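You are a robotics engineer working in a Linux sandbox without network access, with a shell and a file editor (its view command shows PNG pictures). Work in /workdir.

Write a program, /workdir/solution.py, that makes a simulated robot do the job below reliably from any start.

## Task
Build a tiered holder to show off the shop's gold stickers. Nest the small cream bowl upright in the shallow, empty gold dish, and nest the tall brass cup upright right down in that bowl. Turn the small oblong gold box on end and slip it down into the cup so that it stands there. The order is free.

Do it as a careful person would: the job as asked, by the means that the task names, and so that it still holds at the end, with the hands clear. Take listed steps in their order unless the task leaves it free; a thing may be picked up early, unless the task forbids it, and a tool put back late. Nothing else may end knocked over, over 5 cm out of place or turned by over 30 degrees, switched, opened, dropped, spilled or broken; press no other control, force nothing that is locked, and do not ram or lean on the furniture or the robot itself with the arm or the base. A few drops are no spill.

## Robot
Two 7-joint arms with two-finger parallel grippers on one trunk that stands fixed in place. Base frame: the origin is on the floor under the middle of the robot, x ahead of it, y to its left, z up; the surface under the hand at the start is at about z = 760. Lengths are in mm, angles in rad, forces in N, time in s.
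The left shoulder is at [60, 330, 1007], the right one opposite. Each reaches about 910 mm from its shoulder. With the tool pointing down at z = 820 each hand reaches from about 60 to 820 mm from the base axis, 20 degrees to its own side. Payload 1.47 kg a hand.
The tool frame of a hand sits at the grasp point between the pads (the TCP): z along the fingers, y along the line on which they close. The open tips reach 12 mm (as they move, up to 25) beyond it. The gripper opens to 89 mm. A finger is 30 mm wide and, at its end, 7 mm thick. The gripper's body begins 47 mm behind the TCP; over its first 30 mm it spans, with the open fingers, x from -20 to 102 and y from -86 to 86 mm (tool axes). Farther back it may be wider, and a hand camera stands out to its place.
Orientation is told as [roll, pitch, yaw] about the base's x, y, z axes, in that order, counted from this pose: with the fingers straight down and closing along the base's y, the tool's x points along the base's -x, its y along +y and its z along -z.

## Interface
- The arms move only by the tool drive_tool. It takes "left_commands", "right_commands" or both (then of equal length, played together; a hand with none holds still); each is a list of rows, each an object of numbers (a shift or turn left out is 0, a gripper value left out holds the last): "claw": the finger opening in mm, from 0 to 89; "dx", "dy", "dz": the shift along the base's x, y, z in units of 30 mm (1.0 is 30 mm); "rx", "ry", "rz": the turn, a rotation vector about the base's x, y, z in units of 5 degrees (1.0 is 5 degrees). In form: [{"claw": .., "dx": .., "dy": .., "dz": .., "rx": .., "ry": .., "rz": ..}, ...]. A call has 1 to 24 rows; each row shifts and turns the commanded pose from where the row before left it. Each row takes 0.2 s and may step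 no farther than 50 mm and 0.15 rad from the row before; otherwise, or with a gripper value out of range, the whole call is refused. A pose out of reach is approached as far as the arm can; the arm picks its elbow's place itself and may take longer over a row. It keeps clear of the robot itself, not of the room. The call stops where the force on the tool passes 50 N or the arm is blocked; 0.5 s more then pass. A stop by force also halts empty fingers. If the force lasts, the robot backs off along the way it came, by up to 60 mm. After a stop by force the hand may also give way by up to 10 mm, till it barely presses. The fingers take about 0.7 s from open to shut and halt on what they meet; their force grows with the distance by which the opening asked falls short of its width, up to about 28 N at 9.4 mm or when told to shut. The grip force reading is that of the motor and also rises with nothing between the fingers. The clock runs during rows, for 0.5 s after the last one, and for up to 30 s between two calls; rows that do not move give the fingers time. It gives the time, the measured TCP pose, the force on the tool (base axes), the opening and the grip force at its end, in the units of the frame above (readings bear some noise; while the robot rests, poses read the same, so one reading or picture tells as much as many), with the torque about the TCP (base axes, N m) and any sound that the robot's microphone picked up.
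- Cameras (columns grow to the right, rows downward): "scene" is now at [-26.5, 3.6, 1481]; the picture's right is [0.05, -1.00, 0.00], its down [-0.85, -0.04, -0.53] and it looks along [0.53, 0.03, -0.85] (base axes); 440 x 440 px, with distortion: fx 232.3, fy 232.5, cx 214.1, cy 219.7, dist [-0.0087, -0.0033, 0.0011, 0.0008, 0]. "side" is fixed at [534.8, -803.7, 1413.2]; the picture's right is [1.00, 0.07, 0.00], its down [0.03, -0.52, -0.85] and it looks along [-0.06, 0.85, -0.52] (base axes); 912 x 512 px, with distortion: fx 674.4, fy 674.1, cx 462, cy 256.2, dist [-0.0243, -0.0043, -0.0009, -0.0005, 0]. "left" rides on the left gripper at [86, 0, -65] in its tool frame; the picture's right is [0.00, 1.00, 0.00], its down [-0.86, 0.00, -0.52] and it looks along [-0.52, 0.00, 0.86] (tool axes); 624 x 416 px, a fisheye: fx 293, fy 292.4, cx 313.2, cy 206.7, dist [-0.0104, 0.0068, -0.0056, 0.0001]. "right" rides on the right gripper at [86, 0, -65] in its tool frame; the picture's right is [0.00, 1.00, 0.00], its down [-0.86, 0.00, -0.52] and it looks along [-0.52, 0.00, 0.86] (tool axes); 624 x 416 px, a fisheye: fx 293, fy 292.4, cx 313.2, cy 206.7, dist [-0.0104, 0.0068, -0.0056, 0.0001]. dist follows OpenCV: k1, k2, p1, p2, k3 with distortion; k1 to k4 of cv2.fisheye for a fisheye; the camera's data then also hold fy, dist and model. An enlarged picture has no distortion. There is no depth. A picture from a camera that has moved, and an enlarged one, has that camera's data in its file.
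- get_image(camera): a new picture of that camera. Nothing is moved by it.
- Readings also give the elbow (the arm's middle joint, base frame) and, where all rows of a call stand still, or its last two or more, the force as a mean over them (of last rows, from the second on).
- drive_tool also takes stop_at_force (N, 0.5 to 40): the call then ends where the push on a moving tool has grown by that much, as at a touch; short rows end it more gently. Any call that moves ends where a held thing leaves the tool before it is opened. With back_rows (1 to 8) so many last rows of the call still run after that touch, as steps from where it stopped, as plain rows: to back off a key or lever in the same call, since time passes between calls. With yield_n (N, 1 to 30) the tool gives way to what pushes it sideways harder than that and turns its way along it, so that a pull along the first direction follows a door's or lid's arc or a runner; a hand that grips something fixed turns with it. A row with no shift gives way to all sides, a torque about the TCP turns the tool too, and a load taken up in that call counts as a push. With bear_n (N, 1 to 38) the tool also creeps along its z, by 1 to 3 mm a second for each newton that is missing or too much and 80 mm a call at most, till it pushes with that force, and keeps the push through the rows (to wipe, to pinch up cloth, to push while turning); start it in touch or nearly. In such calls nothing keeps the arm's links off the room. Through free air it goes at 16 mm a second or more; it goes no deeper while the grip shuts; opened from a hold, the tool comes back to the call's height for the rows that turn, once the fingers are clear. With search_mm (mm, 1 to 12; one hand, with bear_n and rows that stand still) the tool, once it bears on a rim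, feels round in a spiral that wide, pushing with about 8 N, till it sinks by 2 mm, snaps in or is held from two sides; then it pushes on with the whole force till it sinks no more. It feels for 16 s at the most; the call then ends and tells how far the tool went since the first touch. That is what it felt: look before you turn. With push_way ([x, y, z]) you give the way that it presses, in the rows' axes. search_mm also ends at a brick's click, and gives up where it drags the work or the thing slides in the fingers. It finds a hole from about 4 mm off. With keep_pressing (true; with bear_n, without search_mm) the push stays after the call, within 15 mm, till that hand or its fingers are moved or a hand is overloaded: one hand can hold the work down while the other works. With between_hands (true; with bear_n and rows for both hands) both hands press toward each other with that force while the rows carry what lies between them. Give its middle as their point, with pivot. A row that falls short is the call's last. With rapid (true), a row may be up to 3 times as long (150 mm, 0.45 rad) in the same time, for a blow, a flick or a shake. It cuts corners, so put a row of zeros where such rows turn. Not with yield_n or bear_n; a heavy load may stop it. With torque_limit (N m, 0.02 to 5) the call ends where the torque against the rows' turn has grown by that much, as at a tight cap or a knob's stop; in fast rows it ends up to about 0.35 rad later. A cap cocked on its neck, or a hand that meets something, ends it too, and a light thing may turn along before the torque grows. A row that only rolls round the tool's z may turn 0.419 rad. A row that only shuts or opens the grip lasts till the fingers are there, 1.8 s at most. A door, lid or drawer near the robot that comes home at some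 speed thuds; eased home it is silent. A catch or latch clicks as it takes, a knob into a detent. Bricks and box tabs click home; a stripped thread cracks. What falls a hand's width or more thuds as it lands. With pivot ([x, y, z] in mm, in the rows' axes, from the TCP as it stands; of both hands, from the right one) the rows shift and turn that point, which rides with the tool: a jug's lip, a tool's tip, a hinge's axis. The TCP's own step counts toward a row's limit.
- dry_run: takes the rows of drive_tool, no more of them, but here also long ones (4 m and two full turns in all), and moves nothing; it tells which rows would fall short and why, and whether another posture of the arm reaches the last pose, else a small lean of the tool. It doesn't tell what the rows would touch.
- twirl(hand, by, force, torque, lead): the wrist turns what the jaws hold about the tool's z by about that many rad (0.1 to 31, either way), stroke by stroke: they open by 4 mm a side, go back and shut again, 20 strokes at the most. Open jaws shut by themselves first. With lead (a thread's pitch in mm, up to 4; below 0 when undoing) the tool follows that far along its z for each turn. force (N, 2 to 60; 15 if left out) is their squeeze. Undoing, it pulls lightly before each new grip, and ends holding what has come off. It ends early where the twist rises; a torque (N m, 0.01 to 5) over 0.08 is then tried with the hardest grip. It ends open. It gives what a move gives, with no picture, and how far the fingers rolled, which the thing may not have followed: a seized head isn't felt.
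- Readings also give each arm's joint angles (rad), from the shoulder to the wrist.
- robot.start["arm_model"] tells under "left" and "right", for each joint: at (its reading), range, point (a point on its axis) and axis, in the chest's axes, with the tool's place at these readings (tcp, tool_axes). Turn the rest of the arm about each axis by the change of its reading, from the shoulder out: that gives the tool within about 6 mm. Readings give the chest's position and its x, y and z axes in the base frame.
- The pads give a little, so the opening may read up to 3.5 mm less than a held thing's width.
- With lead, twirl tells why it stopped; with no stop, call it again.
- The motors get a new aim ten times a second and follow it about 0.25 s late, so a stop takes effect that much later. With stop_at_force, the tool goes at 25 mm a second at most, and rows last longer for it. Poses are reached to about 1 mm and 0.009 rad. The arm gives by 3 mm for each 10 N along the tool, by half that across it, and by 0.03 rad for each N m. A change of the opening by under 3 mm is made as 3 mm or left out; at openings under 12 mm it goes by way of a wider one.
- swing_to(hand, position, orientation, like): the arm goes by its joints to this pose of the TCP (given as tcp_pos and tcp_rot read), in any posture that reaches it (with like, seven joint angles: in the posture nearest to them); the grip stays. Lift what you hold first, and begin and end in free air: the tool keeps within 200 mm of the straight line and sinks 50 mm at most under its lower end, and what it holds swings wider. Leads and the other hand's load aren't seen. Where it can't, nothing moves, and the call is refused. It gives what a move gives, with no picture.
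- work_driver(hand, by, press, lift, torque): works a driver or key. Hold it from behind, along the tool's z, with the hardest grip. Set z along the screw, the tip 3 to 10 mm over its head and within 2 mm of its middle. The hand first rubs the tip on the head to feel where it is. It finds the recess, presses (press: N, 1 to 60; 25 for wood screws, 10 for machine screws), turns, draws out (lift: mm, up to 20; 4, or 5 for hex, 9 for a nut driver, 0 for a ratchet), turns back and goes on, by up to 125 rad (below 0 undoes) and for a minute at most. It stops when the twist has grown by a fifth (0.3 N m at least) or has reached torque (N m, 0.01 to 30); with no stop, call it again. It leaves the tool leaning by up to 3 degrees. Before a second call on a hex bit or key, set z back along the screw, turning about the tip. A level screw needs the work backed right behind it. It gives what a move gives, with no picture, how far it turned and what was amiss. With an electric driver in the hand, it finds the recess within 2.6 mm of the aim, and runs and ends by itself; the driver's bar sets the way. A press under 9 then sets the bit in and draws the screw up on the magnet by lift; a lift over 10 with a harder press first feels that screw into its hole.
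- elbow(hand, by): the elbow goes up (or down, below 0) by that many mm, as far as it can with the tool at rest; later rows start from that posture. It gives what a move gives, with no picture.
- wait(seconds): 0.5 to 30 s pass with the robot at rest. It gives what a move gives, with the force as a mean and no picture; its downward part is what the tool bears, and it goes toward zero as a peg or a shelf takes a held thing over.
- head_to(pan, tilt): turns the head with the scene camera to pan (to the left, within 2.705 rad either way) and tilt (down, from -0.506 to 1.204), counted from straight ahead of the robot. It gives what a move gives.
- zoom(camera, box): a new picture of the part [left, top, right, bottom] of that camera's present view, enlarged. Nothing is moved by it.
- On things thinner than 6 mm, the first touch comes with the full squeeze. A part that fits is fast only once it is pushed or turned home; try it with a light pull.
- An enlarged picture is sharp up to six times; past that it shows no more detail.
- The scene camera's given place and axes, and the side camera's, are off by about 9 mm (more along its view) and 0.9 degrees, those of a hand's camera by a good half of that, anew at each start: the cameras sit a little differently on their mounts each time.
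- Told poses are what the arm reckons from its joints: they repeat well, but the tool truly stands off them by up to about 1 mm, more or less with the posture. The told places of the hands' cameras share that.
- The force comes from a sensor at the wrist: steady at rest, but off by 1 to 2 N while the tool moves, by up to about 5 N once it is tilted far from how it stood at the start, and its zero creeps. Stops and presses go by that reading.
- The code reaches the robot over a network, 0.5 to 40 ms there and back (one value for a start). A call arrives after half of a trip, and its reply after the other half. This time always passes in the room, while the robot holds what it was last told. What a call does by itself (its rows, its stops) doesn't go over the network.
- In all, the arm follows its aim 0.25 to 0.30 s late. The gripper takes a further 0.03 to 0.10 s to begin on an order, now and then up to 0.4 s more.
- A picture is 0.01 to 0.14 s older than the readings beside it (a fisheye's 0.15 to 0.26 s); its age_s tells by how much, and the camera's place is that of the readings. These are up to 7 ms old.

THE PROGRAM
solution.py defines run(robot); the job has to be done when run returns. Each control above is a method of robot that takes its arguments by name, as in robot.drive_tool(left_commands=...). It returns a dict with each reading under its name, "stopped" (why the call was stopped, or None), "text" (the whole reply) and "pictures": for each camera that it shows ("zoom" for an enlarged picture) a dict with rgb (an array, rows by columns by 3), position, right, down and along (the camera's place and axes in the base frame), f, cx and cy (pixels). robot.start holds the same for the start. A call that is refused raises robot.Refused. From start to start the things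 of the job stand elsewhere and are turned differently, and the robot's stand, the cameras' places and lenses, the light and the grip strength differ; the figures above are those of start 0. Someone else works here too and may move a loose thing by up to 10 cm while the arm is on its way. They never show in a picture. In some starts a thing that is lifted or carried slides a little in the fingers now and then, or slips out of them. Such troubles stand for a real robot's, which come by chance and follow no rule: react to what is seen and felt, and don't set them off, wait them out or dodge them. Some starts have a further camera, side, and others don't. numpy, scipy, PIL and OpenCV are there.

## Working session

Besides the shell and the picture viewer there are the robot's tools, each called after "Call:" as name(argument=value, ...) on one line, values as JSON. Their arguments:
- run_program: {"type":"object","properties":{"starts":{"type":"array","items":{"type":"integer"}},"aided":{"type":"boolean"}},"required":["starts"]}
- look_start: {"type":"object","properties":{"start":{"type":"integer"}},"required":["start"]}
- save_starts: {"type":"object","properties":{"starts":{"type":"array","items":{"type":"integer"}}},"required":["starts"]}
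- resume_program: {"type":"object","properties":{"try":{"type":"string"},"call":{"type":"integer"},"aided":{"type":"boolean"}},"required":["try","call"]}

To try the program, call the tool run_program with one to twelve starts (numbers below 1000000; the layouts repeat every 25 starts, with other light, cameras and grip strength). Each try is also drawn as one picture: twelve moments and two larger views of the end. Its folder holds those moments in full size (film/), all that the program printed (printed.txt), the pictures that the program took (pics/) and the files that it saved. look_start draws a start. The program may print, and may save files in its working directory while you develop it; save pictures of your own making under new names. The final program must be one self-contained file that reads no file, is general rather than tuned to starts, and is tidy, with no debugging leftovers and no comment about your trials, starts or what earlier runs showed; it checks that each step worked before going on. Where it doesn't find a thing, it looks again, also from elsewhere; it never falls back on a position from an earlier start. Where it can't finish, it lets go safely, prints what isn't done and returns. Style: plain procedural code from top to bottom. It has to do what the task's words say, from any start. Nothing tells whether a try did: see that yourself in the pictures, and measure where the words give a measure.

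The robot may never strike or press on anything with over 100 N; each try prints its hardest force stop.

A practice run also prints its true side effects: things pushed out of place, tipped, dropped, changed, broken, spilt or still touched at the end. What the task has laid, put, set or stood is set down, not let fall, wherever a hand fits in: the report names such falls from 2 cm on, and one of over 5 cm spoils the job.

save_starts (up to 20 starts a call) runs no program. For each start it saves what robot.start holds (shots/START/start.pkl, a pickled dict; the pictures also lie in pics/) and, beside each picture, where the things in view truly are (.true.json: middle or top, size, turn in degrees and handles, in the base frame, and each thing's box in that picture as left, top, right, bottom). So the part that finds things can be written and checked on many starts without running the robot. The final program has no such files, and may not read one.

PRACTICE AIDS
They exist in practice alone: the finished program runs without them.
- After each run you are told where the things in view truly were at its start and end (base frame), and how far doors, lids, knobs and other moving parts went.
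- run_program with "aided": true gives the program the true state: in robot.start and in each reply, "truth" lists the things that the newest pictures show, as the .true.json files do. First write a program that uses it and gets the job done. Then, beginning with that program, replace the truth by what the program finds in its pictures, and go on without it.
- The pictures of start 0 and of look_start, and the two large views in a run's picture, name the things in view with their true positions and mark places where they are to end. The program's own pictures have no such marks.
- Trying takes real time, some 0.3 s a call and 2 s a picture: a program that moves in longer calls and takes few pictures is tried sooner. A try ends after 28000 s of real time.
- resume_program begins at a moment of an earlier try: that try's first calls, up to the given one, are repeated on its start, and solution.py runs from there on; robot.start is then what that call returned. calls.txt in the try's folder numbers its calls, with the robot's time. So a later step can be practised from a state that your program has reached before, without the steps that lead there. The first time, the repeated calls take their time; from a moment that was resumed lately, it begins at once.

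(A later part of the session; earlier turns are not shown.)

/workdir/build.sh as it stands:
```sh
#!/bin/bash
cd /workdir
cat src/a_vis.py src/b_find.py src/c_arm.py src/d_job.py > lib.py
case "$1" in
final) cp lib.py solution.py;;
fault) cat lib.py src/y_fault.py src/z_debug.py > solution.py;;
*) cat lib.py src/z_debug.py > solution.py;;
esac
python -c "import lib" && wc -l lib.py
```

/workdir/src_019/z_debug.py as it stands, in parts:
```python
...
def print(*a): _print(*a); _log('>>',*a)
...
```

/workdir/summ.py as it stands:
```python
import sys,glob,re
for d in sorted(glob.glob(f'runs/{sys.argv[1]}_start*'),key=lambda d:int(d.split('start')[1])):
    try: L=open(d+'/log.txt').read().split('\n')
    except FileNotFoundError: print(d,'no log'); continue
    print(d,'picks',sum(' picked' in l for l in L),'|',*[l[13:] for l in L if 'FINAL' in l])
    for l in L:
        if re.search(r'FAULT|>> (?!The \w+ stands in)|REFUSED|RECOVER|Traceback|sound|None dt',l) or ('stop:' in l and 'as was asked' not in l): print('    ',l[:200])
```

Call:
run_program(starts=[312,313,314,315,316,317,318,319,320,321,322,323], aided=true)

```text
start 312: the program ran to its end; ended at 300 s after 188 calls; force stops 0; side effects: none; picture: runs/023_start312/film.png
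truly, at the start (base frame, mm): small bowl middle [246.0, -73.0, 784.0], turned -67.0 degrees; coin dish top [394.0, 21.0, 762.0], turned -94.0 degrees; brass cup middle [387.0, 252.0, 810.0], turned 114.0 degrees; bead bowl top [246.0, -73.0, 765.0], turned -67.0 degrees; gold sticker box middle [817.0, 33.0, 775.0], turned -92.0 degrees; brass cup top [387.0, 252.0, 764.0], turned 114.0 degrees; sticker pack middle [496.0, 195.0, 817.0], turned -90.0 degrees; sticker pack middle [524.0, 200.0, 819.0], turned -90.0 degrees; sticker pack middle [538.0, 205.0, 821.0], turned -90.0 degrees; sticker pack middle [552.0, 213.0, 817.0], turned -90.0 degrees; sticker pack middle [566.0, 198.0, 817.0], turned -90.0 degrees; sticker pack middle [582.0, 182.0, 825.0], turned -90.0 degrees; wooden rubber stamp middle [490.0, -150.0, 799.0], turned -90.0 degrees; sticker pack middle [595.0, 195.0, 819.0], turned -90.0 degrees; sticker pack middle [609.0, 184.0, 822.0], turned -90.0 degrees; clear tray middle [552.0, 198.0, 785.0], turned -90.0 degrees
truly, at the end (base frame, mm): small bowl middle [395.0, 21.0, 788.0], turned -67.0 degrees; coin dish top [394.0, 21.0, 762.0], turned -94.0 degrees; brass cup middle [395.0, 21.0, 831.0], turned 111.0 degrees; bead bowl top [395.0, 21.0, 769.0], turned -67.0 degrees; gold sticker box middle [393.0, 22.0, 835.0], turned -13.0 degrees; brass cup top [396.0, 21.0, 785.0], turned 111.0 degrees; wrapping cloth middle [339.0, -631.0, 760.0], its own corners [[183.0, -472.0, 761.0], [181.0, -775.0, 761.0], [485.0, -783.0, 761.0], [487.0, -481.0, 761.0]], 100% lying open; polishing block middle [400.0, 800.0, 786.0], turned -90.0 degrees; box lid middle [265.0, 885.0, 857.0], turned -87.0 degrees; eraser middle [485.0, 725.0, 766.0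], turned -20.0 degrees; postal scale tare button middle [529.0, -705.0, 779.0], slid to -0.0 (shut 0.0, open 2.0); backing card middle [540.0, -410.0, 761.0], turned -92.0 degrees; gift box middle [265.0, 885.0, 808.0], turned -87.0 degrees; card drawer middle [380.0, 683.0, 659.0], slid to 0.0 (shut 0.0, open 300.0)
truly, parts that move: stamp frame slides from 0 (shut) to 14 (open) mm: -0 at the start, -0 to -0 on the way, -0 at the end; wrapping drawer slides from 0 (shut) to 300 (open) mm: 0 at the start, 0 to 0 on the way, 0 at the end; postal scale tare button slides from 0 (shut) to 2 (open) mm: -0 at the start, -0 to -0 on the way, -0 at the end; tape drawer slides from 0 (shut) to 300 (open) mm: 0 at the start, 0 to 0 on the way, 0 at the end; card drawer slides from 0 (shut) to 300 (open) mm: 0 at the start, 0 to 0 on the way, 0 at the end
The bowl stands in the dish.
The cup stands in the bowl.
The box stands in the cup.

start 313: the program ran to its end; ended at 383 s after 240 calls; force stops 0; side effects: none; picture: runs/023_start313/film.png
truly, at the start (base frame, mm): small bowl middle [363.0, -215.0, 784.0], turned 171.0 degrees; coin dish top [389.0, 60.0, 762.0], turned -79.0 degrees; brass cup middle [225.0, 98.0, 810.0], turned 88.0 degrees; bead bowl top [363.0, -215.0, 765.0], turned 171.0 degrees; gold sticker box middle [817.0, 83.0, 775.0], turned -92.0 degrees; brass cup top [225.0, 98.0, 764.0], turned 88.0 degrees; sticker pack middle [496.0, 245.0, 817.0], turned -90.0 degrees; sticker pack middle [524.0, 250.0, 819.0], turned -90.0 degrees; sticker pack middle [538.0, 255.0, 821.0], turned -90.0 degrees; coin dish middle [389.0, 60.0, 769.0], turned -79.0 degrees; wooden rubber stamp middle [490.0, -100.0, 799.0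], turned -90.0 degrees; sticker pack middle [552.0, 263.0, 817.0], turned -90.0 degrees; sticker pack middle [582.0, 232.0, 825.0], turned -90.0 degrees; sticker pack middle [566.0, 248.0, 817.0], turned -90.0 degrees; sticker pack middle [595.0, 245.0, 819.0], turned -90.0 degrees; sticker pack middle [609.0, 234.0, 822.0], turned -90.0 degrees
truly, at the end (base frame, mm): small bowl middle [390.0, 60.0, 788.0], turned 170.0 degrees; coin dish top [389.0, 60.0, 762.0], turned -79.0 degrees; brass cup middle [390.0, 60.0, 831.0], turned 87.0 degrees; bead bowl top [390.0, 60.0, 769.0], turned 170.0 degrees; gold sticker box middle [391.0, 61.0, 835.0], turned -12.0 degrees; brass cup top [390.0, 59.0, 785.0], turned 87.0 degrees; wrapping cloth middle [339.0, -581.0, 760.0], its own corners [[183.0, -422.0, 761.0], [181.0, -725.0, 761.0], [485.0, -733.0, 761.0], [487.0, -431.0, 761.0]], 100% lying open; postal scale tare button middle [529.0, -655.0, 779.0], slid to -0.0 (shut 0.0, open 2.0); eraser middle [485.0, 775.0, 766.0], turned -20.0 degrees; backing card middle [540.0, -360.0, 761.0], turned -92.0 degrees; polishing block middle [400.0, 850.0, 786.0], turned -90.0 degrees; sticker pack middle [496.0, 245.0, 817.0], turned -90.0 degrees; postal scale middle [615.0, -600.0, 769.0], turned -90.0 degrees
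truly, parts that move: stamp frame slides from 0 (shut) to 14 (open) mm: -0 at the start, -0 to -0 on the way, -0 at the end; wrapping drawer slides from 0 (shut) to 300 (open) mm: 0 at the start, 0 to 0 on the way, 0 at the end; postal scale tare button slides from 0 (shut) to 2 (open) mm: -0 at the start, -0 to -0 on the way, -0 at the end; tape drawer slides from 0 (shut) to 300 (open) mm: 0 at the start, 0 to 0 on the way, 0 at the end
While working on the bowl: stopped in row 6 (right hand): the held thing left the tool; the commanded pose is now the measured one
While working on the bowl: stopped in row 4 (right hand): the held thing left the tool; the commanded pose is now the measured one
The bowl stands in the dish.
The cup stands in the bowl.
The box stands in the cup.

start 314: the program ran to its end; ended at 322 s after 190 calls; force stops 0; side effects: none; picture: runs/023_start314/film.png
truly, at the start (base frame, mm): small bowl middle [308.0, -237.0, 784.0], turned -123.0 degrees; coin dish top [378.0, 53.0, 762.0], turned -120.0 degrees; brass cup middle [284.0, 210.0, 810.0], turned 39.0 degrees; bead bowl top [308.0, -237.0, 765.0], turned -123.0 degrees; gold sticker box middle [817.0, 83.0, 775.0], turned -92.0 degrees; brass cup top [284.0, 210.0, 764.0], turned 39.0 degrees; wooden rubber stamp middle [490.0, -100.0, 799.0], turned -90.0 degrees; sticker pack middle [496.0, 245.0, 817.0], turned -90.0 degrees; sticker pack middle [524.0, 250.0, 819.0], turned -90.0 degrees; sticker pack middle [538.0, 255.0, 821.0], turned -90.0 degrees; coin dish middle [378.0, 53.0, 769.0], turned -120.0 degrees; sticker pack middle [552.0, 263.0, 817.0], turned -90.0 degrees; sticker pack middle [582.0, 232.0, 825.0], turned -90.0 degrees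; sticker pack middle [566.0, 248.0, 817.0], turned -90.0 degrees; ink pad middle [540.0, -230.0, 768.0], turned -90.0 degrees; sticker pack middle [595.0, 245.0, 819.0], turned -90.0 degrees
truly, at the end (base frame, mm): small bowl middle [377.0, 55.0, 788.0], turned -101.0 degrees; coin dish top [378.0, 53.0, 762.0], turned -120.0 degrees; brass cup middle [377.0, 55.0, 831.0], turned 40.0 degrees; bead bowl top [377.0, 55.0, 769.0], turned -101.0 degrees; gold sticker box middle [376.0, 57.0, 835.0], turned -13.0 degrees; brass cup top [378.0, 54.0, 785.0], turned 40.0 degrees; wrapping cloth middle [339.0, -581.0, 760.0], its own corners [[183.0, -422.0, 761.0], [181.0, -725.0, 761.0], [485.0, -733.0, 761.0], [487.0, -431.0, 761.0]], 100% lying open; postal scale tare button middle [529.0, -655.0, 779.0], slid to -0.0 (shut 0.0, open 2.0); eraser middle [485.0, 775.0, 766.0], turned -20.0 degrees; polishing block middle [400.0, 850.0, 786.0], turned -90.0 degrees; backing card middle [540.0, -360.0, 761.0], turned -92.0 degrees; sticker pack middle [496.0, 245.0, 817.0], turned -90.0 degrees; postal scale middle [615.0, -600.0, 769.0], turned -90.0 degrees
truly, parts that move: stamp frame slides from 0 (shut) to 14 (open) mm: -0 at the start, -0 to -0 on the way, -0 at the end; wrapping drawer slides from 0 (shut) to 300 (open) mm: 0 at the start, 0 to 0 on the way, 0 at the end; postal scale tare button slides from 0 (shut) to 2 (open) mm: -0 at the start, -0 to -0 on the way, -0 at the end; tape drawer slides from 0 (shut) to 300 (open) mm: 0 at the start, 0 to 0 on the way, 0 at the end
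The bowl stands in the dish.
The cup stands in the bowl.
The box stands in the cup.

start 315: the program ran to its end; ended at 316 s after 189 calls; force stops 0; side effects: none; picture: runs/023_start315/film.png
truly, at the start (base frame, mm): small bowl middle [257.0, -197.0, 784.0], turned -53.0 degrees; coin dish top [340.0, 41.0, 762.0], turned -40.0 degrees; brass cup middle [266.0, 192.0, 810.0], turned -140.0 degrees; bead bowl top [257.0, -197.0, 765.0], turned -53.0 degrees; gold sticker box middle [817.0, 33.0, 775.0], turned -92.0 degrees; brass cup top [266.0, 192.0, 764.0], turned -140.0 degrees; wooden rubber stamp middle [490.0, -150.0, 799.0], turned -90.0 degrees; sticker pack middle [496.0, 195.0, 817.0], turned -90.0 degrees; sticker pack middle [524.0, 200.0, 819.0], turned -90.0 degrees; sticker pack middle [538.0, 205.0, 821.0], turned -90.0 degrees; coin dish middle [340.0, 41.0, 769.0], turned -40.0 degrees; sticker pack middle [552.0, 213.0, 817.0], turned -90.0 degrees; kraft card middle [500.0, -20.0, 760.0], turned -93.0 degrees; sticker pack middle [566.0, 198.0, 817.0], turned -90.0 degrees; sticker pack middle [582.0, 182.0, 825.0], turned -90.0 degrees; ink pad middle [540.0, -280.0, 768.0], turned -90.0 degrees
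truly, at the end (base frame, mm): small bowl middle [342.0, 42.0, 788.0], turned -74.0 degrees; coin dish top [340.0, 41.0, 762.0], turned -40.0 degrees; brass cup middle [342.0, 42.0, 831.0], turned -142.0 degrees; bead bowl top [342.0, 42.0, 769.0], turned -74.0 degrees; gold sticker box middle [341.0, 46.0, 835.0], turned -32.0 degrees; brass cup top [342.0, 41.0, 785.0], turned -142.0 degrees; wrapping cloth middle [339.0, -631.0, 760.0], its own corners [[183.0, -472.0, 761.0], [181.0, -775.0, 761.0], [485.0, -783.0, 761.0], [487.0, -481.0, 761.0]], 100% lying open; polishing block middle [400.0, 800.0, 786.0], turned -90.0 degrees; box lid middle [265.0, 885.0, 857.0], turned -87.0 degrees; eraser middle [485.0, 725.0, 766.0], turned -20.0 degrees; postal scale tare button middle [529.0, -705.0, 779.0], slid to -0.0 (shut 0.0, open 2.0); backing card middle [540.0, -410.0, 761.0], turned -92.0 degrees; gift box middle [265.0, 885.0, 808.0], turned -87.0 degrees; card drawer middle [380.0, 683.0, 659.0], slid to 0.0 (shut 0.0, open 300.0)
truly, parts that move: card drawer slides from 0 (shut) to 300 (open) mm: 0 at the start, 0 to 0 on the way, 0 at the end; stamp frame slides from 0 (shut) to 14 (open) mm: -0 at the start, -0 to -0 on the way, -0 at the end; wrapping drawer slides from 0 (shut) to 300 (open) mm: 0 at the start, 0 to 0 on the way, 0 at the end; postal scale tare button slides from 0 (shut) to 2 (open) mm: -0 at the start, -0 to -0 on the way, -0 at the end; tape drawer slides from 0 (shut) to 300 (open) mm: 0 at the start, 0 to 0 on the way, 0 at the end
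The bowl stands in the dish.
The cup stands in the bowl.
The box stands in the cup.

start 316: the program ran to its end; ended at 360 s after 216 calls; force stops 0; side effects: none; picture: runs/023_start316/film.png
truly, at the start (base frame, mm): small bowl middle [243.0, 15.0, 784.0], turned -176.0 degrees; coin dish top [326.0, 166.0, 762.0], turned -69.0 degrees; brass cup middle [305.0, 366.0, 810.0], turned 119.0 degrees; bead bowl top [243.0, 15.0, 765.0], turned -176.0 degrees; gold sticker box middle [817.0, 83.0, 775.0], turned -92.0 degrees; brass cup top [305.0, 366.0, 764.0], turned 119.0 degrees; sticker pack middle [496.0, 245.0, 817.0], turned -90.0 degrees; sticker pack middle [524.0, 250.0, 819.0], turned -90.0 degrees; sticker pack middle [538.0, 255.0, 821.0], turned -90.0 degrees; sticker pack middle [552.0, 263.0, 817.0], turned -90.0 degrees; sticker pack middle [566.0, 248.0, 817.0], turned -90.0 degrees; sticker pack middle [582.0, 232.0, 825.0], turned -90.0 degrees; sticker pack middle [595.0, 245.0, 819.0], turned -90.0 degrees; sticker pack middle [609.0, 234.0, 822.0], turned -90.0 degrees; clear tray middle [552.0, 248.0, 785.0], turned -90.0 degrees; wooden rubber stamp middle [490.0, -100.0, 799.0], turned -90.0 degrees
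truly, at the end (base frame, mm): small bowl middle [325.0, 167.0, 788.0], turned 148.0 degrees; coin dish top [326.0, 166.0, 762.0], turned -69.0 degrees; brass cup middle [325.0, 166.0, 831.0], turned 121.0 degrees; bead bowl top [325.0, 167.0, 769.0], turned 148.0 degrees; gold sticker box middle [326.0, 166.0, 835.0], turned -32.0 degrees; brass cup top [326.0, 167.0, 785.0], turned 121.0 degrees; wrapping cloth middle [339.0, -581.0, 760.0], its own corners [[183.0, -422.0, 761.0], [181.0, -725.0, 761.0], [485.0, -733.0, 761.0], [487.0, -431.0, 761.0]], 100% lying open; postal scale tare button middle [529.0, -655.0, 779.0], slid to -0.0 (shut 0.0, open 2.0); eraser middle [485.0, 775.0, 766.0], turned -20.0 degrees; polishing block middle [400.0, 850.0, 786.0], turned -90.0 degrees; backing card middle [540.0, -360.0, 761.0], turned -92.0 degrees; sticker pack middle [496.0, 245.0, 817.0], turned -90.0 degrees; box lid middle [265.0, 935.0, 857.0], turned -87.0 degrees; postal scale middle [615.0, -600.0, 769.0], turned -90.0 degrees
truly, parts that move: stamp frame slides from 0 (shut) to 14 (open) mm: -0 at the start, -0 to -0 on the way, -0 at the end; wrapping drawer slides from 0 (shut) to 300 (open) mm: 0 at the start, 0 to 0 on the way, 0 at the end; postal scale tare button slides from 0 (shut) to 2 (open) mm: -0 at the start, -0 to -0 on the way, -0 at the end; tape drawer slides from 0 (shut) to 300 (open) mm: 0 at the start, 0 to 0 on the way, 0 at the end
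While working on the bowl: the fingers missed the bowl
The bowl stands in the dish.
The cup stands in the bowl.
The box stands in the cup.

start 317: the program ran to its end; ended at 354 s after 207 calls; force stops 0; side effects: none; picture: runs/023_start317/film.png
truly, at the start (base frame, mm): small bowl middle [383.0, -115.0, 784.0], turned -88.0 degrees; coin dish top [327.0, 119.0, 762.0], turned 134.0 degrees; brass cup middle [369.0, 361.0, 810.0], turned 73.0 degrees; bead bowl top [383.0, -115.0, 765.0], turned -88.0 degrees; gold sticker box middle [817.0, 83.0, 775.0], turned -92.0 degrees; brass cup top [369.0, 361.0, 764.0], turned 73.0 degrees; wooden rubber stamp middle [490.0, -100.0, 799.0], turned -90.0 degrees; sticker pack middle [496.0, 245.0, 817.0], turned -90.0 degrees; sticker pack middle [524.0, 250.0, 819.0], turned -90.0 degrees; sticker pack middle [538.0, 255.0, 821.0], turned -90.0 degrees; sticker pack middle [552.0, 263.0, 817.0], turned -90.0 degrees; sticker pack middle [566.0, 248.0, 817.0], turned -90.0 degrees; ink pad middle [540.0, -230.0, 768.0], turned -90.0 degrees; sticker pack middle [582.0, 232.0, 825.0], turned -90.0 degrees; kraft card middle [500.0, 30.0, 760.0], turned -93.0 degrees; sticker pack middle [595.0, 245.0, 819.0], turned -90.0 degrees
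truly, at the end (base frame, mm): small bowl middle [328.0, 119.0, 788.0], turned -87.0 degrees; coin dish top [327.0, 119.0, 762.0], turned 134.0 degrees; brass cup middle [328.0, 120.0, 831.0], turned 72.0 degrees; bead bowl top [328.0, 119.0, 769.0], turned -87.0 degrees; gold sticker box middle [326.0, 122.0, 835.0], turned -73.0 degrees; brass cup top [328.0, 119.0, 785.0], turned 72.0 degrees; wrapping cloth middle [339.0, -581.0, 760.0], its own corners [[183.0, -422.0, 761.0], [181.0, -725.0, 761.0], [485.0, -733.0, 761.0], [487.0, -431.0, 761.0]], 100% lying open; postal scale tare button middle [529.0, -655.0, 779.0], slid to -0.0 (shut 0.0, open 2.0); eraser middle [485.0, 775.0, 766.0], turned -20.0 degrees; polishing block middle [400.0, 850.0, 786.0], turned -90.0 degrees; backing card middle [540.0, -360.0, 761.0], turned -92.0 degrees; sticker pack middle [496.0, 245.0, 817.0], turned -90.0 degrees; box lid middle [265.0, 935.0, 857.0], turned -87.0 degrees; postal scale middle [615.0, -600.0, 769.0], turned -90.0 degrees
truly, parts that move: stamp frame slides from 0 (shut) to 14 (open) mm: -0 at the start, -0 to -0 on the way, -0 at the end; wrapping drawer slides from 0 (shut) to 300 (open) mm: 0 at the start, 0 to 0 on the way, 0 at the end; postal scale tare button slides from 0 (shut) to 2 (open) mm: -0 at the start, -0 to -0 on the way, -0 at the end; tape drawer slides from 0 (shut) to 300 (open) mm: 0 at the start, 0 to 0 on the way, 0 at the end; card drawer slides from 0 (shut) to 300 (open) mm: 0 at the start, 0 to 0 on the way, 0 at the end
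While working on the box: stopped in row 9 (left hand): the held thing left the tool; the commanded pose is now the measured one
The bowl stands in the dish.
The cup stands in the bowl.
The box stands in the cup.

start 318: the program ran to its end; ended at 310 s after 189 calls; force stops 0; side effects: none; picture: runs/023_start318/film.png
truly, at the start (base frame, mm): small bowl middle [335.0, -151.0, 784.0], turned 180.0 degrees; coin dish top [262.0, 84.0, 762.0], turned -49.0 degrees; brass cup middle [379.0, 261.0, 810.0], turned 46.0 degrees; bead bowl top [335.0, -151.0, 765.0], turned 180.0 degrees; gold sticker box middle [817.0, 83.0, 775.0], turned -92.0 degrees; brass cup top [379.0, 261.0, 764.0], turned 46.0 degrees; wooden rubber stamp middle [490.0, -100.0, 799.0], turned -90.0 degrees; sticker pack middle [496.0, 245.0, 817.0], turned -90.0 degrees; sticker pack middle [524.0, 250.0, 819.0], turned -90.0 degrees; sticker pack middle [538.0, 255.0, 821.0], turned -90.0 degrees; sticker pack middle [552.0, 263.0, 817.0], turned -90.0 degrees; ink pad middle [540.0, -230.0, 768.0], turned -90.0 degrees; coin dish middle [262.0, 84.0, 769.0], turned -49.0 degrees; sticker pack middle [566.0, 248.0, 817.0], turned -90.0 degrees; sticker pack middle [582.0, 232.0, 825.0], turned -90.0 degrees; kraft card middle [500.0, 30.0, 760.0], turned -93.0 degrees
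truly, at the end (base frame, mm): small bowl middle [264.0, 84.0, 788.0], turned -179.0 degrees; coin dish top [262.0, 84.0, 762.0], turned -49.0 degrees; brass cup middle [264.0, 84.0, 831.0], turned 45.0 degrees; bead bowl top [264.0, 84.0, 769.0], turned -179.0 degrees; gold sticker box middle [263.0, 86.0, 835.0], turned -172.0 degrees; brass cup top [264.0, 83.0, 785.0], turned 45.0 degrees; wrapping cloth middle [339.0, -581.0, 760.0], its own corners [[183.0, -422.0, 761.0], [181.0, -725.0, 761.0], [485.0, -733.0, 761.0], [487.0, -431.0, 761.0]], 100% lying open; postal scale tare button middle [529.0, -655.0, 779.0], slid to -0.0 (shut 0.0, open 2.0); eraser middle [485.0, 775.0, 766.0], turned -20.0 degrees; polishing block middle [400.0, 850.0, 786.0], turned -90.0 degrees; backing card middle [540.0, -360.0, 761.0], turned -92.0 degrees; sticker pack middle [496.0, 245.0, 817.0], turned -90.0 degrees; postal scale middle [615.0, -600.0, 769.0], turned -90.0 degrees; box lid middle [265.0, 935.0, 857.0], turned -87.0 degrees
truly, parts that move: stamp frame slides from 0 (shut) to 14 (open) mm: -0 at the start, -0 to -0 on the way, -0 at the end; wrapping drawer slides from 0 (shut) to 300 (open) mm: 0 at the start, 0 to 0 on the way, 0 at the end; postal scale tare button slides from 0 (shut) to 2 (open) mm: -0 at the start, -0 to -0 on the way, -0 at the end; tape drawer slides from 0 (shut) to 300 (open) mm: 0 at the start, 0 to 0 on the way, 0 at the end
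The bowl stands in the dish.
The cup stands in the bowl.
The box stands in the cup.

start 319: the program ran to its end; ended at 328 s after 194 calls; force stops 0; side effects: none; picture: runs/023_start319/film.png
truly, at the start (base frame, mm): small bowl middle [299.0, -153.0, 784.0], turned -99.0 degrees; coin dish top [324.0, 6.0, 762.0], turned -156.0 degrees; brass cup middle [316.0, 244.0, 810.0], turned -174.0 degrees; bead bowl top [299.0, -153.0, 765.0], turned -99.0 degrees; gold sticker box middle [817.0, 33.0, 775.0], turned -92.0 degrees; brass cup top [316.0, 244.0, 764.0], turned -174.0 degrees; sticker pack middle [496.0, 195.0, 817.0], turned -90.0 degrees; sticker pack middle [524.0, 200.0, 819.0], turned -90.0 degrees; sticker pack middle [538.0, 205.0, 821.0], turned -90.0 degrees; sticker pack middle [552.0, 213.0, 817.0], turned -90.0 degrees; sticker pack middle [566.0, 198.0, 817.0], turned -90.0 degrees; sticker pack middle [582.0, 182.0, 825.0], turned -90.0 degrees; sticker pack middle [595.0, 195.0, 819.0], turned -90.0 degrees; sticker pack middle [609.0, 184.0, 822.0], turned -90.0 degrees; clear tray middle [552.0, 198.0, 785.0], turned -90.0 degrees; wooden rubber stamp middle [490.0, -150.0, 799.0], turned -90.0 degrees
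truly, at the end (base frame, mm): small bowl middle [324.0, 7.0, 788.0], turned -98.0 degrees; coin dish top [324.0, 6.0, 762.0], turned -156.0 degrees; brass cup middle [324.0, 7.0, 831.0], turned -177.0 degrees; bead bowl top [324.0, 7.0, 769.0], turned -98.0 degrees; gold sticker box middle [324.0, 8.0, 835.0], turned -32.0 degrees; brass cup top [325.0, 6.0, 785.0], turned -177.0 degrees; wrapping cloth middle [339.0, -631.0, 760.0], its own corners [[183.0, -472.0, 761.0], [181.0, -775.0, 761.0], [485.0, -783.0, 761.0], [487.0, -481.0, 761.0]], 100% lying open; polishing block middle [400.0, 800.0, 786.0], turned -90.0 degrees; box lid middle [265.0, 885.0, 857.0], turned -87.0 degrees; eraser middle [485.0, 725.0, 766.0], turned -20.0 degrees; postal scale tare button middle [529.0, -705.0, 779.0], slid to -0.0 (shut 0.0, open 2.0); backing card middle [540.0, -410.0, 761.0], turned -92.0 degrees; gift box middle [265.0, 885.0, 808.0], turned -87.0 degrees; card drawer middle [380.0, 683.0, 659.0], slid to 0.0 (shut 0.0, open 300.0)
truly, parts that move: stamp frame slides from 0 (shut) to 14 (open) mm: -0 at the start, -0 to -0 on the way, -0 at the end; wrapping drawer slides from 0 (shut) to 300 (open) mm: 0 at the start, 0 to 0 on the way, 0 at the end; postal scale tare button slides from 0 (shut) to 2 (open) mm: -0 at the start, -0 to -0 on the way, -0 at the end; card drawer slides from 0 (shut) to 300 (open) mm: 0 at the start, 0 to 0 on the way, 0 at the end; tape drawer slides from 0 (shut) to 300 (open) mm: 0 at the start, 0 to 0 on the way, 0 at the end
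The bowl stands in the dish.
The cup stands in the bowl.
The box stands in the cup.

start 320: the program ran to its end; ended at 313 s after 190 calls; force stops 0; side effects: none; picture: runs/023_start320/film.png
truly, at the start (base frame, mm): small bowl middle [307.0, -281.0, 784.0], turned -146.0 degrees; coin dish top [336.0, -70.0, 762.0], turned -136.0 degrees; brass cup middle [294.0, 182.0, 810.0], turned 3.0 degrees; bead bowl top [307.0, -281.0, 765.0], turned -146.0 degrees; gold sticker box middle [817.0, -17.0, 775.0], turned -92.0 degrees; brass cup top [294.0, 182.0, 764.0], turned 3.0 degrees; wooden rubber stamp middle [490.0, -200.0, 799.0], turned -90.0 degrees; sticker pack middle [496.0, 145.0, 817.0], turned -90.0 degrees; ink pad middle [540.0, -330.0, 768.0], turned -90.0 degrees; sticker pack middle [524.0, 150.0, 819.0], turned -90.0 degrees; sticker pack middle [538.0, 155.0, 821.0], turned -90.0 degrees; coin dish middle [336.0, -70.0, 769.0], turned -136.0 degrees; sticker pack middle [552.0, 163.0, 817.0], turned -90.0 degrees; sticker pack middle [566.0, 148.0, 817.0], turned -90.0 degrees; kraft card middle [500.0, -70.0, 760.0], turned -93.0 degrees; sticker pack middle [582.0, 132.0, 825.0], turned -90.0 degrees
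truly, at the end (base frame, mm): small bowl middle [338.0, -70.0, 788.0], turned -143.0 degrees; coin dish top [336.0, -70.0, 762.0], turned -136.0 degrees; brass cup middle [337.0, -70.0, 831.0], turned 3.0 degrees; bead bowl top [338.0, -70.0, 769.0], turned -143.0 degrees; gold sticker box middle [335.0, -68.0, 835.0], turned -131.0 degrees; brass cup top [338.0, -70.0, 785.0], turned 3.0 degrees; wrapping cloth middle [339.0, -681.0, 760.0], its own corners [[183.0, -522.0, 761.0], [181.0, -825.0, 761.0], [485.0, -833.0, 761.0], [487.0, -531.0, 761.0]], 100% lying open; polishing block middle [400.0, 750.0, 786.0], turned -90.0 degrees; eraser middle [485.0, 675.0, 766.0], turned -20.0 degrees; backing card middle [540.0, -460.0, 761.0], turned -92.0 degrees; card drawer middle [380.0, 633.0, 659.0], slid to 0.0 (shut 0.0, open 300.0); postal scale tare button middle [529.0, -755.0, 779.0], slid to -0.0 (shut 0.0, open 2.0); ink pad middle [540.0, -330.0, 768.0], turned -90.0 degrees
truly, parts that move: wrapping drawer slides from 0 (shut) to 300 (open) mm: 0 at the start, 0 to 0 on the way, 0 at the end; postal scale tare button slides from 0 (shut) to 2 (open) mm: -0 at the start, -0 to -0 on the way, -0 at the end; tape drawer slides from 0 (shut) to 300 (open) mm: 0 at the start, 0 to 0 on the way, 0 at the end; card drawer slides from 0 (shut) to 300 (open) mm: 0 at the start, 0 to 0 on the way, 0 at the end
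The bowl stands in the dish.
The cup stands in the bowl.
The box stands in the cup.

start 321: the program ran to its end; ended at 314 s after 189 calls; force stops 0; side effects: none; picture: runs/023_start321/film.png
truly, at the start (base frame, mm): small bowl middle [249.0, -136.0, 784.0], turned -19.0 degrees; coin dish top [267.0, 82.0, 762.0], turned -102.0 degrees; brass cup middle [287.0, 225.0, 810.0], turned -45.0 degrees; bead bowl top [249.0, -136.0, 765.0], turned -19.0 degrees; gold sticker box middle [817.0, 83.0, 775.0], turned -92.0 degrees; brass cup top [287.0, 225.0, 764.0], turned -45.0 degrees; sticker pack middle [496.0, 245.0, 817.0], turned -90.0 degrees; sticker pack middle [524.0, 250.0, 819.0], turned -90.0 degrees; sticker pack middle [538.0, 255.0, 821.0], turned -90.0 degrees; sticker pack middle [552.0, 263.0, 817.0], turned -90.0 degrees; sticker pack middle [566.0, 248.0, 817.0], turned -90.0 degrees; sticker pack middle [582.0, 232.0, 825.0], turned -90.0 degrees; sticker pack middle [595.0, 245.0, 819.0], turned -90.0 degrees; sticker pack middle [609.0, 234.0, 822.0], turned -90.0 degrees; clear tray middle [552.0, 248.0, 785.0], turned -90.0 degrees; wooden rubber stamp middle [490.0, -100.0, 799.0], turned -90.0 degrees
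truly, at the end (base frame, mm): small bowl middle [268.0, 82.0, 788.0], turned -17.0 degrees; coin dish top [267.0, 82.0, 762.0], turned -102.0 degrees; brass cup middle [268.0, 82.0, 831.0], turned -44.0 degrees; bead bowl top [268.0, 82.0, 769.0], turned -17.0 degrees; gold sticker box middle [268.0, 82.0, 835.0], turned -172.0 degrees; brass cup top [269.0, 81.0, 785.0], turned -44.0 degrees; wrapping cloth middle [339.0, -581.0, 760.0], its own corners [[183.0, -422.0, 761.0], [181.0, -725.0, 761.0], [485.0, -733.0, 761.0], [487.0, -431.0, 761.0]], 100% lying open; postal scale tare button middle [529.0, -655.0, 779.0], slid to -0.0 (shut 0.0, open 2.0); eraser middle [485.0, 775.0, 766.0], turned -20.0 degrees; polishing block middle [400.0, 850.0, 786.0], turned -90.0 degrees; backing card middle [540.0, -360.0, 761.0], turned -92.0 degrees; sticker pack middle [496.0, 245.0, 817.0], turned -90.0 degrees; box lid middle [265.0, 935.0, 857.0], turned -87.0 degrees; postal scale middle [615.0, -600.0, 769.0], turned -90.0 degrees
truly, parts that move: stamp frame slides from 0 (shut) to 14 (open) mm: -0 at the start, -0 to -0 on the way, -0 at the end; wrapping drawer slides from 0 (shut) to 300 (open) mm: 0 at the start, 0 to 0 on the way, 0 at the end; postal scale tare button slides from 0 (shut) to 2 (open) mm: -0 at the start, -0 to -0 on the way, -0 at the end; tape drawer slides from 0 (shut) to 300 (open) mm: 0 at the start, 0 to 0 on the way, 0 at the end
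The bowl stands in the dish.
The cup stands in the bowl.
The box stands in the cup.

start 322: the program ran to its end; ended at 306 s after 189 calls; force stops 0; side effects: none; picture: runs/023_start322/film.png
truly, at the start (base frame, mm): small bowl middle [357.0, -142.0, 784.0], turned 85.0 degrees; coin dish top [347.0, 58.0, 762.0], turned -135.0 degrees; brass cup middle [351.0, 229.0, 810.0], turned 131.0 degrees; bead bowl top [357.0, -142.0, 765.0], turned 85.0 degrees; gold sticker box middle [817.0, 83.0, 775.0], turned -92.0 degrees; brass cup top [351.0, 229.0, 764.0], turned 131.0 degrees; sticker pack middle [496.0, 245.0, 817.0], turned -90.0 degrees; sticker pack middle [524.0, 250.0, 819.0], turned -90.0 degrees; sticker pack middle [538.0, 255.0, 821.0], turned -90.0 degrees; sticker pack middle [552.0, 263.0, 817.0], turned -90.0 degrees; sticker pack middle [566.0, 248.0, 817.0], turned -90.0 degrees; sticker pack middle [582.0, 232.0, 825.0], turned -90.0 degrees; sticker pack middle [595.0, 245.0, 819.0], turned -90.0 degrees; sticker pack middle [609.0, 234.0, 822.0], turned -90.0 degrees; clear tray middle [552.0, 248.0, 785.0], turned -90.0 degrees; wooden rubber stamp middle [490.0, -100.0, 799.0], turned -90.0 degrees
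truly, at the end (base frame, mm): small bowl middle [348.0, 58.0, 788.0], turned 85.0 degrees; coin dish top [347.0, 58.0, 762.0], turned -135.0 degrees; brass cup middle [348.0, 59.0, 831.0], turned 129.0 degrees; bead bowl top [348.0, 58.0, 769.0], turned 85.0 degrees; gold sticker box middle [348.0, 59.0, 835.0], turned -12.0 degrees; brass cup top [348.0, 58.0, 785.0], turned 129.0 degrees; wrapping cloth middle [339.0, -581.0, 760.0], its own corners [[183.0, -422.0, 761.0], [181.0, -725.0, 761.0], [485.0, -733.0, 761.0], [487.0, -431.0, 761.0]], 100% lying open; postal scale tare button middle [529.0, -655.0, 779.0], slid to -0.0 (shut 0.0, open 2.0); eraser middle [485.0, 775.0, 766.0], turned -20.0 degrees; polishing block middle [400.0, 850.0, 786.0], turned -90.0 degrees; backing card middle [540.0, -360.0, 761.0], turned -92.0 degrees; sticker pack middle [496.0, 245.0, 817.0], turned -90.0 degrees; box lid middle [265.0, 935.0, 857.0], turned -87.0 degrees; postal scale middle [615.0, -600.0, 769.0], turned -90.0 degrees; sticker pack middle [524.0, 250.0, 819.0], turned -90.0 degrees
truly, parts that move: stamp frame slides from 0 (shut) to 14 (open) mm: -0 at the start, -0 to -0 on the way, -0 at the end; wrapping drawer slides from 0 (shut) to 300 (open) mm: 0 at the start, 0 to 0 on the way, 0 at the end; postal scale tare button slides from 0 (shut) to 2 (open) mm: -0 at the start, -0 to -0 on the way, -0 at the end; tape drawer slides from 0 (shut) to 300 (open) mm: 0 at the start, 0 to 0 on the way, 0 at the end
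The bowl stands in the dish.
The cup stands in the bowl.
The box stands in the cup.

start 323: the program ran to its end; ended at 314 s after 189 calls; force stops 0; side effects: none; picture: runs/023_start323/film.png
truly, at the start (base frame, mm): small bowl middle [320.0, -101.0, 784.0], turned -110.0 degrees; coin dish top [372.0, 169.0, 762.0], turned -96.0 degrees; brass cup middle [270.0, 343.0, 810.0], turned -71.0 degrees; bead bowl top [320.0, -101.0, 765.0], turned -110.0 degrees; gold sticker box middle [817.0, 83.0, 775.0], turned -92.0 degrees; brass cup top [270.0, 343.0, 764.0], turned -71.0 degrees; wooden rubber stamp middle [490.0, -100.0, 799.0], turned -90.0 degrees; sticker pack middle [496.0, 245.0, 817.0], turned -90.0 degrees; sticker pack middle [524.0, 250.0, 819.0], turned -90.0 degrees; sticker pack middle [538.0, 255.0, 821.0], turned -90.0 degrees; greeting card box middle [699.0, -48.0, 793.0], turned -90.0 degrees; kraft card middle [500.0, 30.0, 760.0], turned -93.0 degrees; sticker pack middle [552.0, 263.0, 817.0], turned -90.0 degrees; ink pad middle [540.0, -230.0, 768.0], turned -90.0 degrees; sticker pack middle [566.0, 248.0, 817.0], turned -90.0 degrees; greeting card box middle [699.0, -48.0, 771.0], turned -90.0 degrees
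truly, at the end (base frame, mm): small bowl middle [372.0, 169.0, 788.0], turned -150.0 degrees; coin dish top [372.0, 169.0, 762.0], turned -96.0 degrees; brass cup middle [372.0, 169.0, 831.0], turned -74.0 degrees; bead bowl top [372.0, 169.0, 769.0], turned -150.0 degrees; gold sticker box middle [371.0, 168.0, 835.0], turned -32.0 degrees; brass cup top [373.0, 169.0, 785.0], turned -74.0 degrees; wrapping cloth middle [339.0, -581.0, 760.0], its own corners [[183.0, -422.0, 761.0], [181.0, -725.0, 761.0], [485.0, -733.0, 761.0], [487.0, -431.0, 761.0]], 100% lying open; postal scale tare button middle [529.0, -655.0, 779.0], slid to -0.0 (shut 0.0, open 2.0); eraser middle [485.0, 775.0, 766.0], turned -20.0 degrees; backing card middle [540.0, -360.0, 761.0], turned -92.0 degrees; polishing block middle [400.0, 850.0, 786.0], turned -90.0 degrees; sticker pack middle [496.0, 245.0, 817.0], turned -90.0 degrees; postal scale middle [615.0, -600.0, 769.0], turned -90.0 degrees; box lid middle [265.0, 935.0, 857.0], turned -87.0 degrees
truly, parts that move: stamp frame slides from 0 (shut) to 14 (open) mm: -0 at the start, -0 to -0 on the way, -0 at the end; wrapping drawer slides from 0 (shut) to 300 (open) mm: 0 at the start, 0 to 0 on the way, 0 at the end; postal scale tare button slides from 0 (shut) to 2 (open) mm: -0 at the start, -0 to -0 on the way, -0 at the end; tape drawer slides from 0 (shut) to 300 (open) mm: 0 at the start, 0 to 0 on the way, 0 at the end
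The bowl stands in the dish.
The cup stands in the bowl.
The box stands in the cup.
```

```bash
cd /workdir && ./build.sh final >/dev/null; python summ.py 023 | cut -c1-220; grep -h " held " runs/023_*/log.txt | awk '{print}' | python -c "
import sys,re,numpy as np
for l in sys.stdin:
    m=re.search(r'err \[(.*?)\]',l); e=np.array(m[1].split(),float)
    if np.linalg.norm(e)>3.5: print(l[:170].rstrip())
"; sed -n 9,45p runs/023_start313/log.txt | cut -c1-230
```

```text
runs/023_start312 picks 4 | {'dish': ([394.0, 21.0, 769.0], 0), 'bowl': ([395.0, 21.0, 788.0], 0), 'cup': ([395.0, 21.0, 831.0], 1), 'box': ([393.0, 22.0, 835.0], 90)}
runs/023_start313 picks 6 | {'dish': ([389.0, 60.0, 769.0], 0), 'bowl': ([390.0, 60.0, 788.0], 0), 'cup': ([390.0, 60.0, 831.0], 0), 'box': ([391.0, 61.0, 835.0], 90)}
      111.4   stop: stopped in row 6 (right hand): the held thing left the tool; the commanded pose is now the
      113.1 >> While working on the bowl: stopped in row 6 (right hand): the held thing left the tool; the commanded pose is now the measured one
      113.1 RECOVER right [386.1 -28.8 835.8] [169.8   0.1  12.4] w 0.0 q [ 0.6  0.2  0.2  2.1 -0.2  1.   1.1]
      152.7   stop: stopped in row 4 (right hand): the held thing left the tool; the commanded pose is now the
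      154.0 >> While working on the bowl: stopped in row 4 (right hand): the held thing left the tool; the commanded pose is now the measured one
      154.0 RECOVER right [390.2   0.6 836.2] [349.6  -0.3 -12.1] w 0.0 q [ 0.6  0.3  0.2  2.  -0.2  1.  -2. ]
runs/023_start314 picks 4 | {'dish': ([378.0, 53.0, 769.0], 0), 'bowl': ([377.0, 55.0, 788.0], 0), 'cup': ([377.0, 55.0, 831.0], 2), 'box': ([376.0, 57.0, 835.0], 91)}
runs/023_start315 picks 4 | {'dish': ([340.0, 41.0, 769.0], 0), 'bowl': ([342.0, 42.0, 788.0], 0), 'cup': ([342.0, 42.0, 831.0], 2), 'box': ([341.0, 46.0, 835.0], 91)}
      190.7 recognise [27, 28] None dt 1.67
runs/023_start316 picks 4 | {'dish': ([326.0, 166.0, 769.0], 0), 'bowl': ([325.0, 167.0, 788.0], 0), 'cup': ([325.0, 166.0, 831.0], 1), 'box': ([326.0, 166.0, 835.0], 89)}
      108.3 >> While working on the bowl: the fingers missed the bowl
      108.3 RECOVER left [296.7  15.4 815. ] [269.8  -0.2 -12. ] w 29.9 q [0.8 0.1 0.  2.4 0.2 0.8 2.3]
runs/023_start317 picks 5 | {'dish': ([327.0, 119.0, 769.0], 0), 'bowl': ([328.0, 119.0, 788.0], 0), 'cup': ([328.0, 120.0, 831.0], 1), 'box': ([326.0, 122.0, 835.0], 90)}
      276.4   stop: stopped in row 9 (left hand): the held thing left the tool; the commanded pose is now the 
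      278.7 >> While working on the box: stopped in row 9 (left hand): the held thing left the tool; the commanded pose is now the measured one
      278.7 RECOVER left [389.3 300.6 987.3] [147.2  -0.2  -0.2] w 0.0 q [ 0.  -0.5  0.1  2.4  0.   1.2 -0.5]
runs/023_start318 picks 4 | {'dish': ([262.0, 84.0, 769.0], 0), 'bowl': ([264.0, 84.0, 788.0], 0), 'cup': ([264.0, 84.0, 831.0], 1), 'box': ([263.0, 86.0, 835.0], 89)}
      191.9 recognise [27, 28] None dt 0.84
runs/023_start319 picks 4 | {'dish': ([324.0, 6.0, 769.0], 0), 'bowl': ([324.0, 7.0, 788.0], 0), 'cup': ([324.0, 7.0, 831.0], 1), 'box': ([324.0, 8.0, 835.0], 90)}
runs/023_start320 picks 4 | {'dish': ([336.0, -70.0, 769.0], 0), 'bowl': ([338.0, -70.0, 788.0], 0), 'cup': ([337.0, -70.0, 831.0], 1), 'box': ([335.0, -68.0, 835.0], 89)}
runs/023_start321 picks 4 | {'dish': ([267.0, 82.0, 769.0], 0), 'bowl': ([268.0, 82.0, 788.0], 0), 'cup': ([268.0, 82.0, 831.0], 1), 'box': ([268.0, 82.0, 835.0], 90)}
runs/023_start322 picks 4 | {'dish': ([347.0, 58.0, 769.0], 0), 'bowl': ([348.0, 58.0, 788.0], 0), 'cup': ([348.0, 59.0, 831.0], 0), 'box': ([348.0, 59.0, 835.0], 90)}
runs/023_start323 picks 4 | {'dish': ([372.0, 169.0, 769.0], 0), 'bowl': ([372.0, 169.0, 788.0], 0), 'cup': ([372.0, 169.0, 831.0], 1), 'box': ([371.0, 168.0, 835.0], 89)}
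  83.3 examined dish [] dish [389.8  61.1 777. ] s0.34 bowl [ 364.7 -215.6  808.6] s0.78 cup [226.   99.2 860.4] s0.50 box [819.6  82.8 772.7] s0.74
  94.0 recognise [17, 18] bowl [ 363.7 -216.   807.7] lean 0.9 sup 1.00 shown 1.00 | err [ 0.5 -1.3  0.1] true tilt 0 z [760.0, 809.0] dt 0.78
  94.0 examined bowl [] dish [389.8  61.1 777. ] s0.34 bowl [ 363.7 -216.   807.7] s0.65 cup [226.   99.2 860.4] s0.50 box [819.6  82.8 772.7] s0.74
 109.8 picked right [ 372.9 -162.3  815.2] [169.9   0.1  12.1] w 4.8 q [ 0.5 -0.   0.   2.5 -0.2  0.8  0.9] bowl [ 363.  -216.1  808. ] lean 0.0 sup 1.00 shown 0.96 | err [-0.  -1.1  0.3] true tilt 0 z [760.0, 809.0] dt 5.32
 111.4   stop: stopped in row 6 (right hand): the held thing left the tool; the commanded pose is now the
 113.1 >> While working on the bowl: stopped in row 6 (right hand): the held thing left the tool; the commanded pose is now the measured one
 113.1 RECOVER right [386.1 -28.8 835.8] [169.8   0.1  12.4] w 0.0 q [ 0.6  0.2  0.2  2.1 -0.2  1.   1.1]
 113.1 let go right [386.1 -28.8 835.8] [169.8   0.1  12.4] w 0.0 q [ 0.6  0.2  0.2  2.1 -0.2  1.   1.1] foot [376.5 -82.8 781.2] F [0.1, 0.1, -0.7]
 125.0 recognise [20, 21] bowl [ 373.9 -133.8  808.1] lean 1.3 sup 1.00 shown 0.93 | err [ 0.3 -0.8  0.4] true tilt 0 z [760.0, 809.0] dt 0.65
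 135.4 recognise [22, 23] bowl [ 374.9 -133.3  808.6] lean 1.2 sup 1.00 shown 0.97 | err [ 1.4 -0.4  0.9] true tilt 0 z [760.0, 809.0] dt 0.65
 135.4 examined bowl [] dish [389.8  61.1 777. ] s0.34 bowl [ 374.9 -133.3  808.6] s0.74 cup [226.   99.2 860.4] s0.50 box [819.6  82.8 772.7] s0.74
 151.1 picked right [384.  -79.1 815.6] [349.6  -0.3 -12.1] w 5.3 q [ 0.6  0.2  0.2  2.3 -0.2  0.9 -2.1] bowl [ 374.5 -133.   808. ] lean 0.0 sup 1.00 shown 0.94 | err [ 1.5 -0.   0.3] true tilt 0 z [760.0, 809.0] dt 4.5
 152.7   stop: stopped in row 4 (right hand): the held thing left the tool; the commanded pose is now the
 154.0 >> While working on the bowl: stopped in row 4 (right hand): the held thing left the tool; the commanded pose is now the measured one
 154.0 RECOVER right [390.2   0.6 836.2] [349.6  -0.3 -12.1] w 0.0 q [ 0.6  0.3  0.2  2.  -0.2  1.  -2. ]
 154.0 let go right [390.2   0.6 836.2] [349.6  -0.3 -12.1] w 0.0 q [ 0.6  0.3  0.2  2.  -0.2  1.  -2. ] foot [380.6 -53.1 781.3] F [-0.1, 0.4, -0.5]
 165.5 recognise [25, 26] bowl [380.7 -87.4 808.3] lean 1.3 sup 1.00 shown 0.96 | err [ 1.2 -1.3  0.6] true tilt 0 z [760.0, 809.0] dt 0.78
 165.5 examined bowl [] dish [389.8  61.1 777. ] s0.34 bowl [380.7 -87.4 808.3] s0.72 cup [226.   99.2 860.4] s0.50 box [819.6  82.8 772.7] s0.74
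 181.2 picked right [339.2 -51.9 815.2] [229.8   0.1  12. ] w 6.0 q [ 0.8  0.   0.1  2.5 -0.4  0.6  0.3] bowl [380.4 -87.6 808. ] lean 0.0 sup 0.98 shown 0.94 | err [ 1.4 -1.6  0.3] true tilt 0 z [760.0, 809.0] dt 3.91
 186.2 carried right [348.5  96.3 855.6] [229.9   0.   12. ] w 6.0 q [ 0.9  0.3  0.2  2.  -0.3  0.9  0.4] dt 0.35
 187.3 held 28 bowl [389.1  59.4 848.1] lean 1.9 sup 0.93 shown 0.64 | err [ 0.3 -0.8  1.4] true tilt 0 z [798.0, 848.0]
 187.3 base dish [390.5  58.6 776.9] lean 0.1 sup 1.00 shown 0.44 | err [ 1.5 -1.4 -0.1] true tilt 0 z [760.0, 778.0]
 192.1   stop: stopped in row 4 (right hand): the force on the tool changed by as much as was asked; the 
 193.5 let go right [350.2  95.3 821.4] [230.   -1.3  12.8] w 6.0 q [ 0.9  0.4  0.1  2.  -0.3  0.9  0.4] foot [391.1  58.9 766.7] F [0.5, 1.2, -1.0]
 203.8 recognise [29, 30] bowl [392.6  57.7 812.4] lean 1.7 sup 1.00 shown 0.96 | err [ 2.1 -1.8  0.8] true tilt 0 z [764.0, 813.0] dt 0.51
 203.8 examined bowl ['bowl'] dish [392.5  57.3 777.6] s0.48 bowl [392.6  57.7 812.4] s0.79 cup [226.   99.2 860.4] s0.50 box [819.6  82.8 772.7] s0.74
 213.5 recognise [31, 32] cup [227.8  96.7 858.9] lean 1.5 sup 0.98 shown 0.97 | err [ 2.  -0.2 -1.1] true tilt 0 z [760.0, 860.0] dt 1.03
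 213.5 examined cup ['bowl'] dish [392.5  57.3 777.6] s0.48 bowl [392.6  57.7 812.4] s0.79 cup [227.8  96.7 858.9] s0.63 box [819.6  82.8 772.7] s0.74
 235.7 picked left [246.5  63.4 857.8] [210.3   0.   -0.1] w 6.5 q [ 0.9 -0.3  0.1  2.7  0.   0.8  1.5] cup [226.   97.9 860. ] lean 0.0 sup 0.97 shown 0.95 | err [ 1.  -0.1  0. ] true tilt 0 z [760.0, 860.0] dt 7.16
 241.7 carried left [413.3  23.4 929.1] [210.3   0.    0. ] w 6.5 q [ 0.8  0.  -0.1  2.1  0.   1.   1.2] dt 0.42
 242.7 held 34 cup [392.8  57.6 928.6] lean 0.6 sup 0.91 shown 0.65 | err [-0.5  0.1  0.6] true tilt 1 z [828.0, 929.0]
 242.7 base bowl [390.7  59.9 812.3] lean 1.6 sup 1.00 shown 0.51 | err [0.2 0.4 0.6] true tilt 0 z [764.0, 813.0]
 249.2   stop: stopped in row 5 (left hand): the force on the tool changed by as much as was asked; the c
 250.7 let go left [410.9  26.5 881.9] [210.3   0.    0. ] w 6.5 q [ 0.8  0.1 -0.1  2.2  0.   0.9  1.2] foot [390.1  59.8 781.2] F [0.0, -0.2, -1.7]
 260.8 recognise [35, 36] cup [389.4  60.8 880.8] lean 1.2 sup 0.99 shown 0.97 | err [ 0.4  1.1 -0.1] true tilt 1 z [781.0, 882.0] dt 0.66
 260.8 examined cup ['bowl', 'cup'] dish [390.7  61.1 777.5] s0.36 bowl [390.9  61.8 812.4] s0.76 cup [389.4  60.8 880.8] s0.82 box [819.6  82.8 772.7] s0.74
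 269.3 recognise [37, 38] box [817.1  83.7 776.5] lean 89.6 sup 0.97 shown 1.00 | err [0.1 0.7 1.5] true tilt 0 z [760.0, 791.0] dt 2.32Traceback (most recent call last):
  File "<string>", line 4, in <module>
    m=re.search(r'err \[(.*?)\]',l); e=np.array(m[1].split(),float)
                                                ~^^^
TypeError: 'NoneType' object is not subscriptable
```

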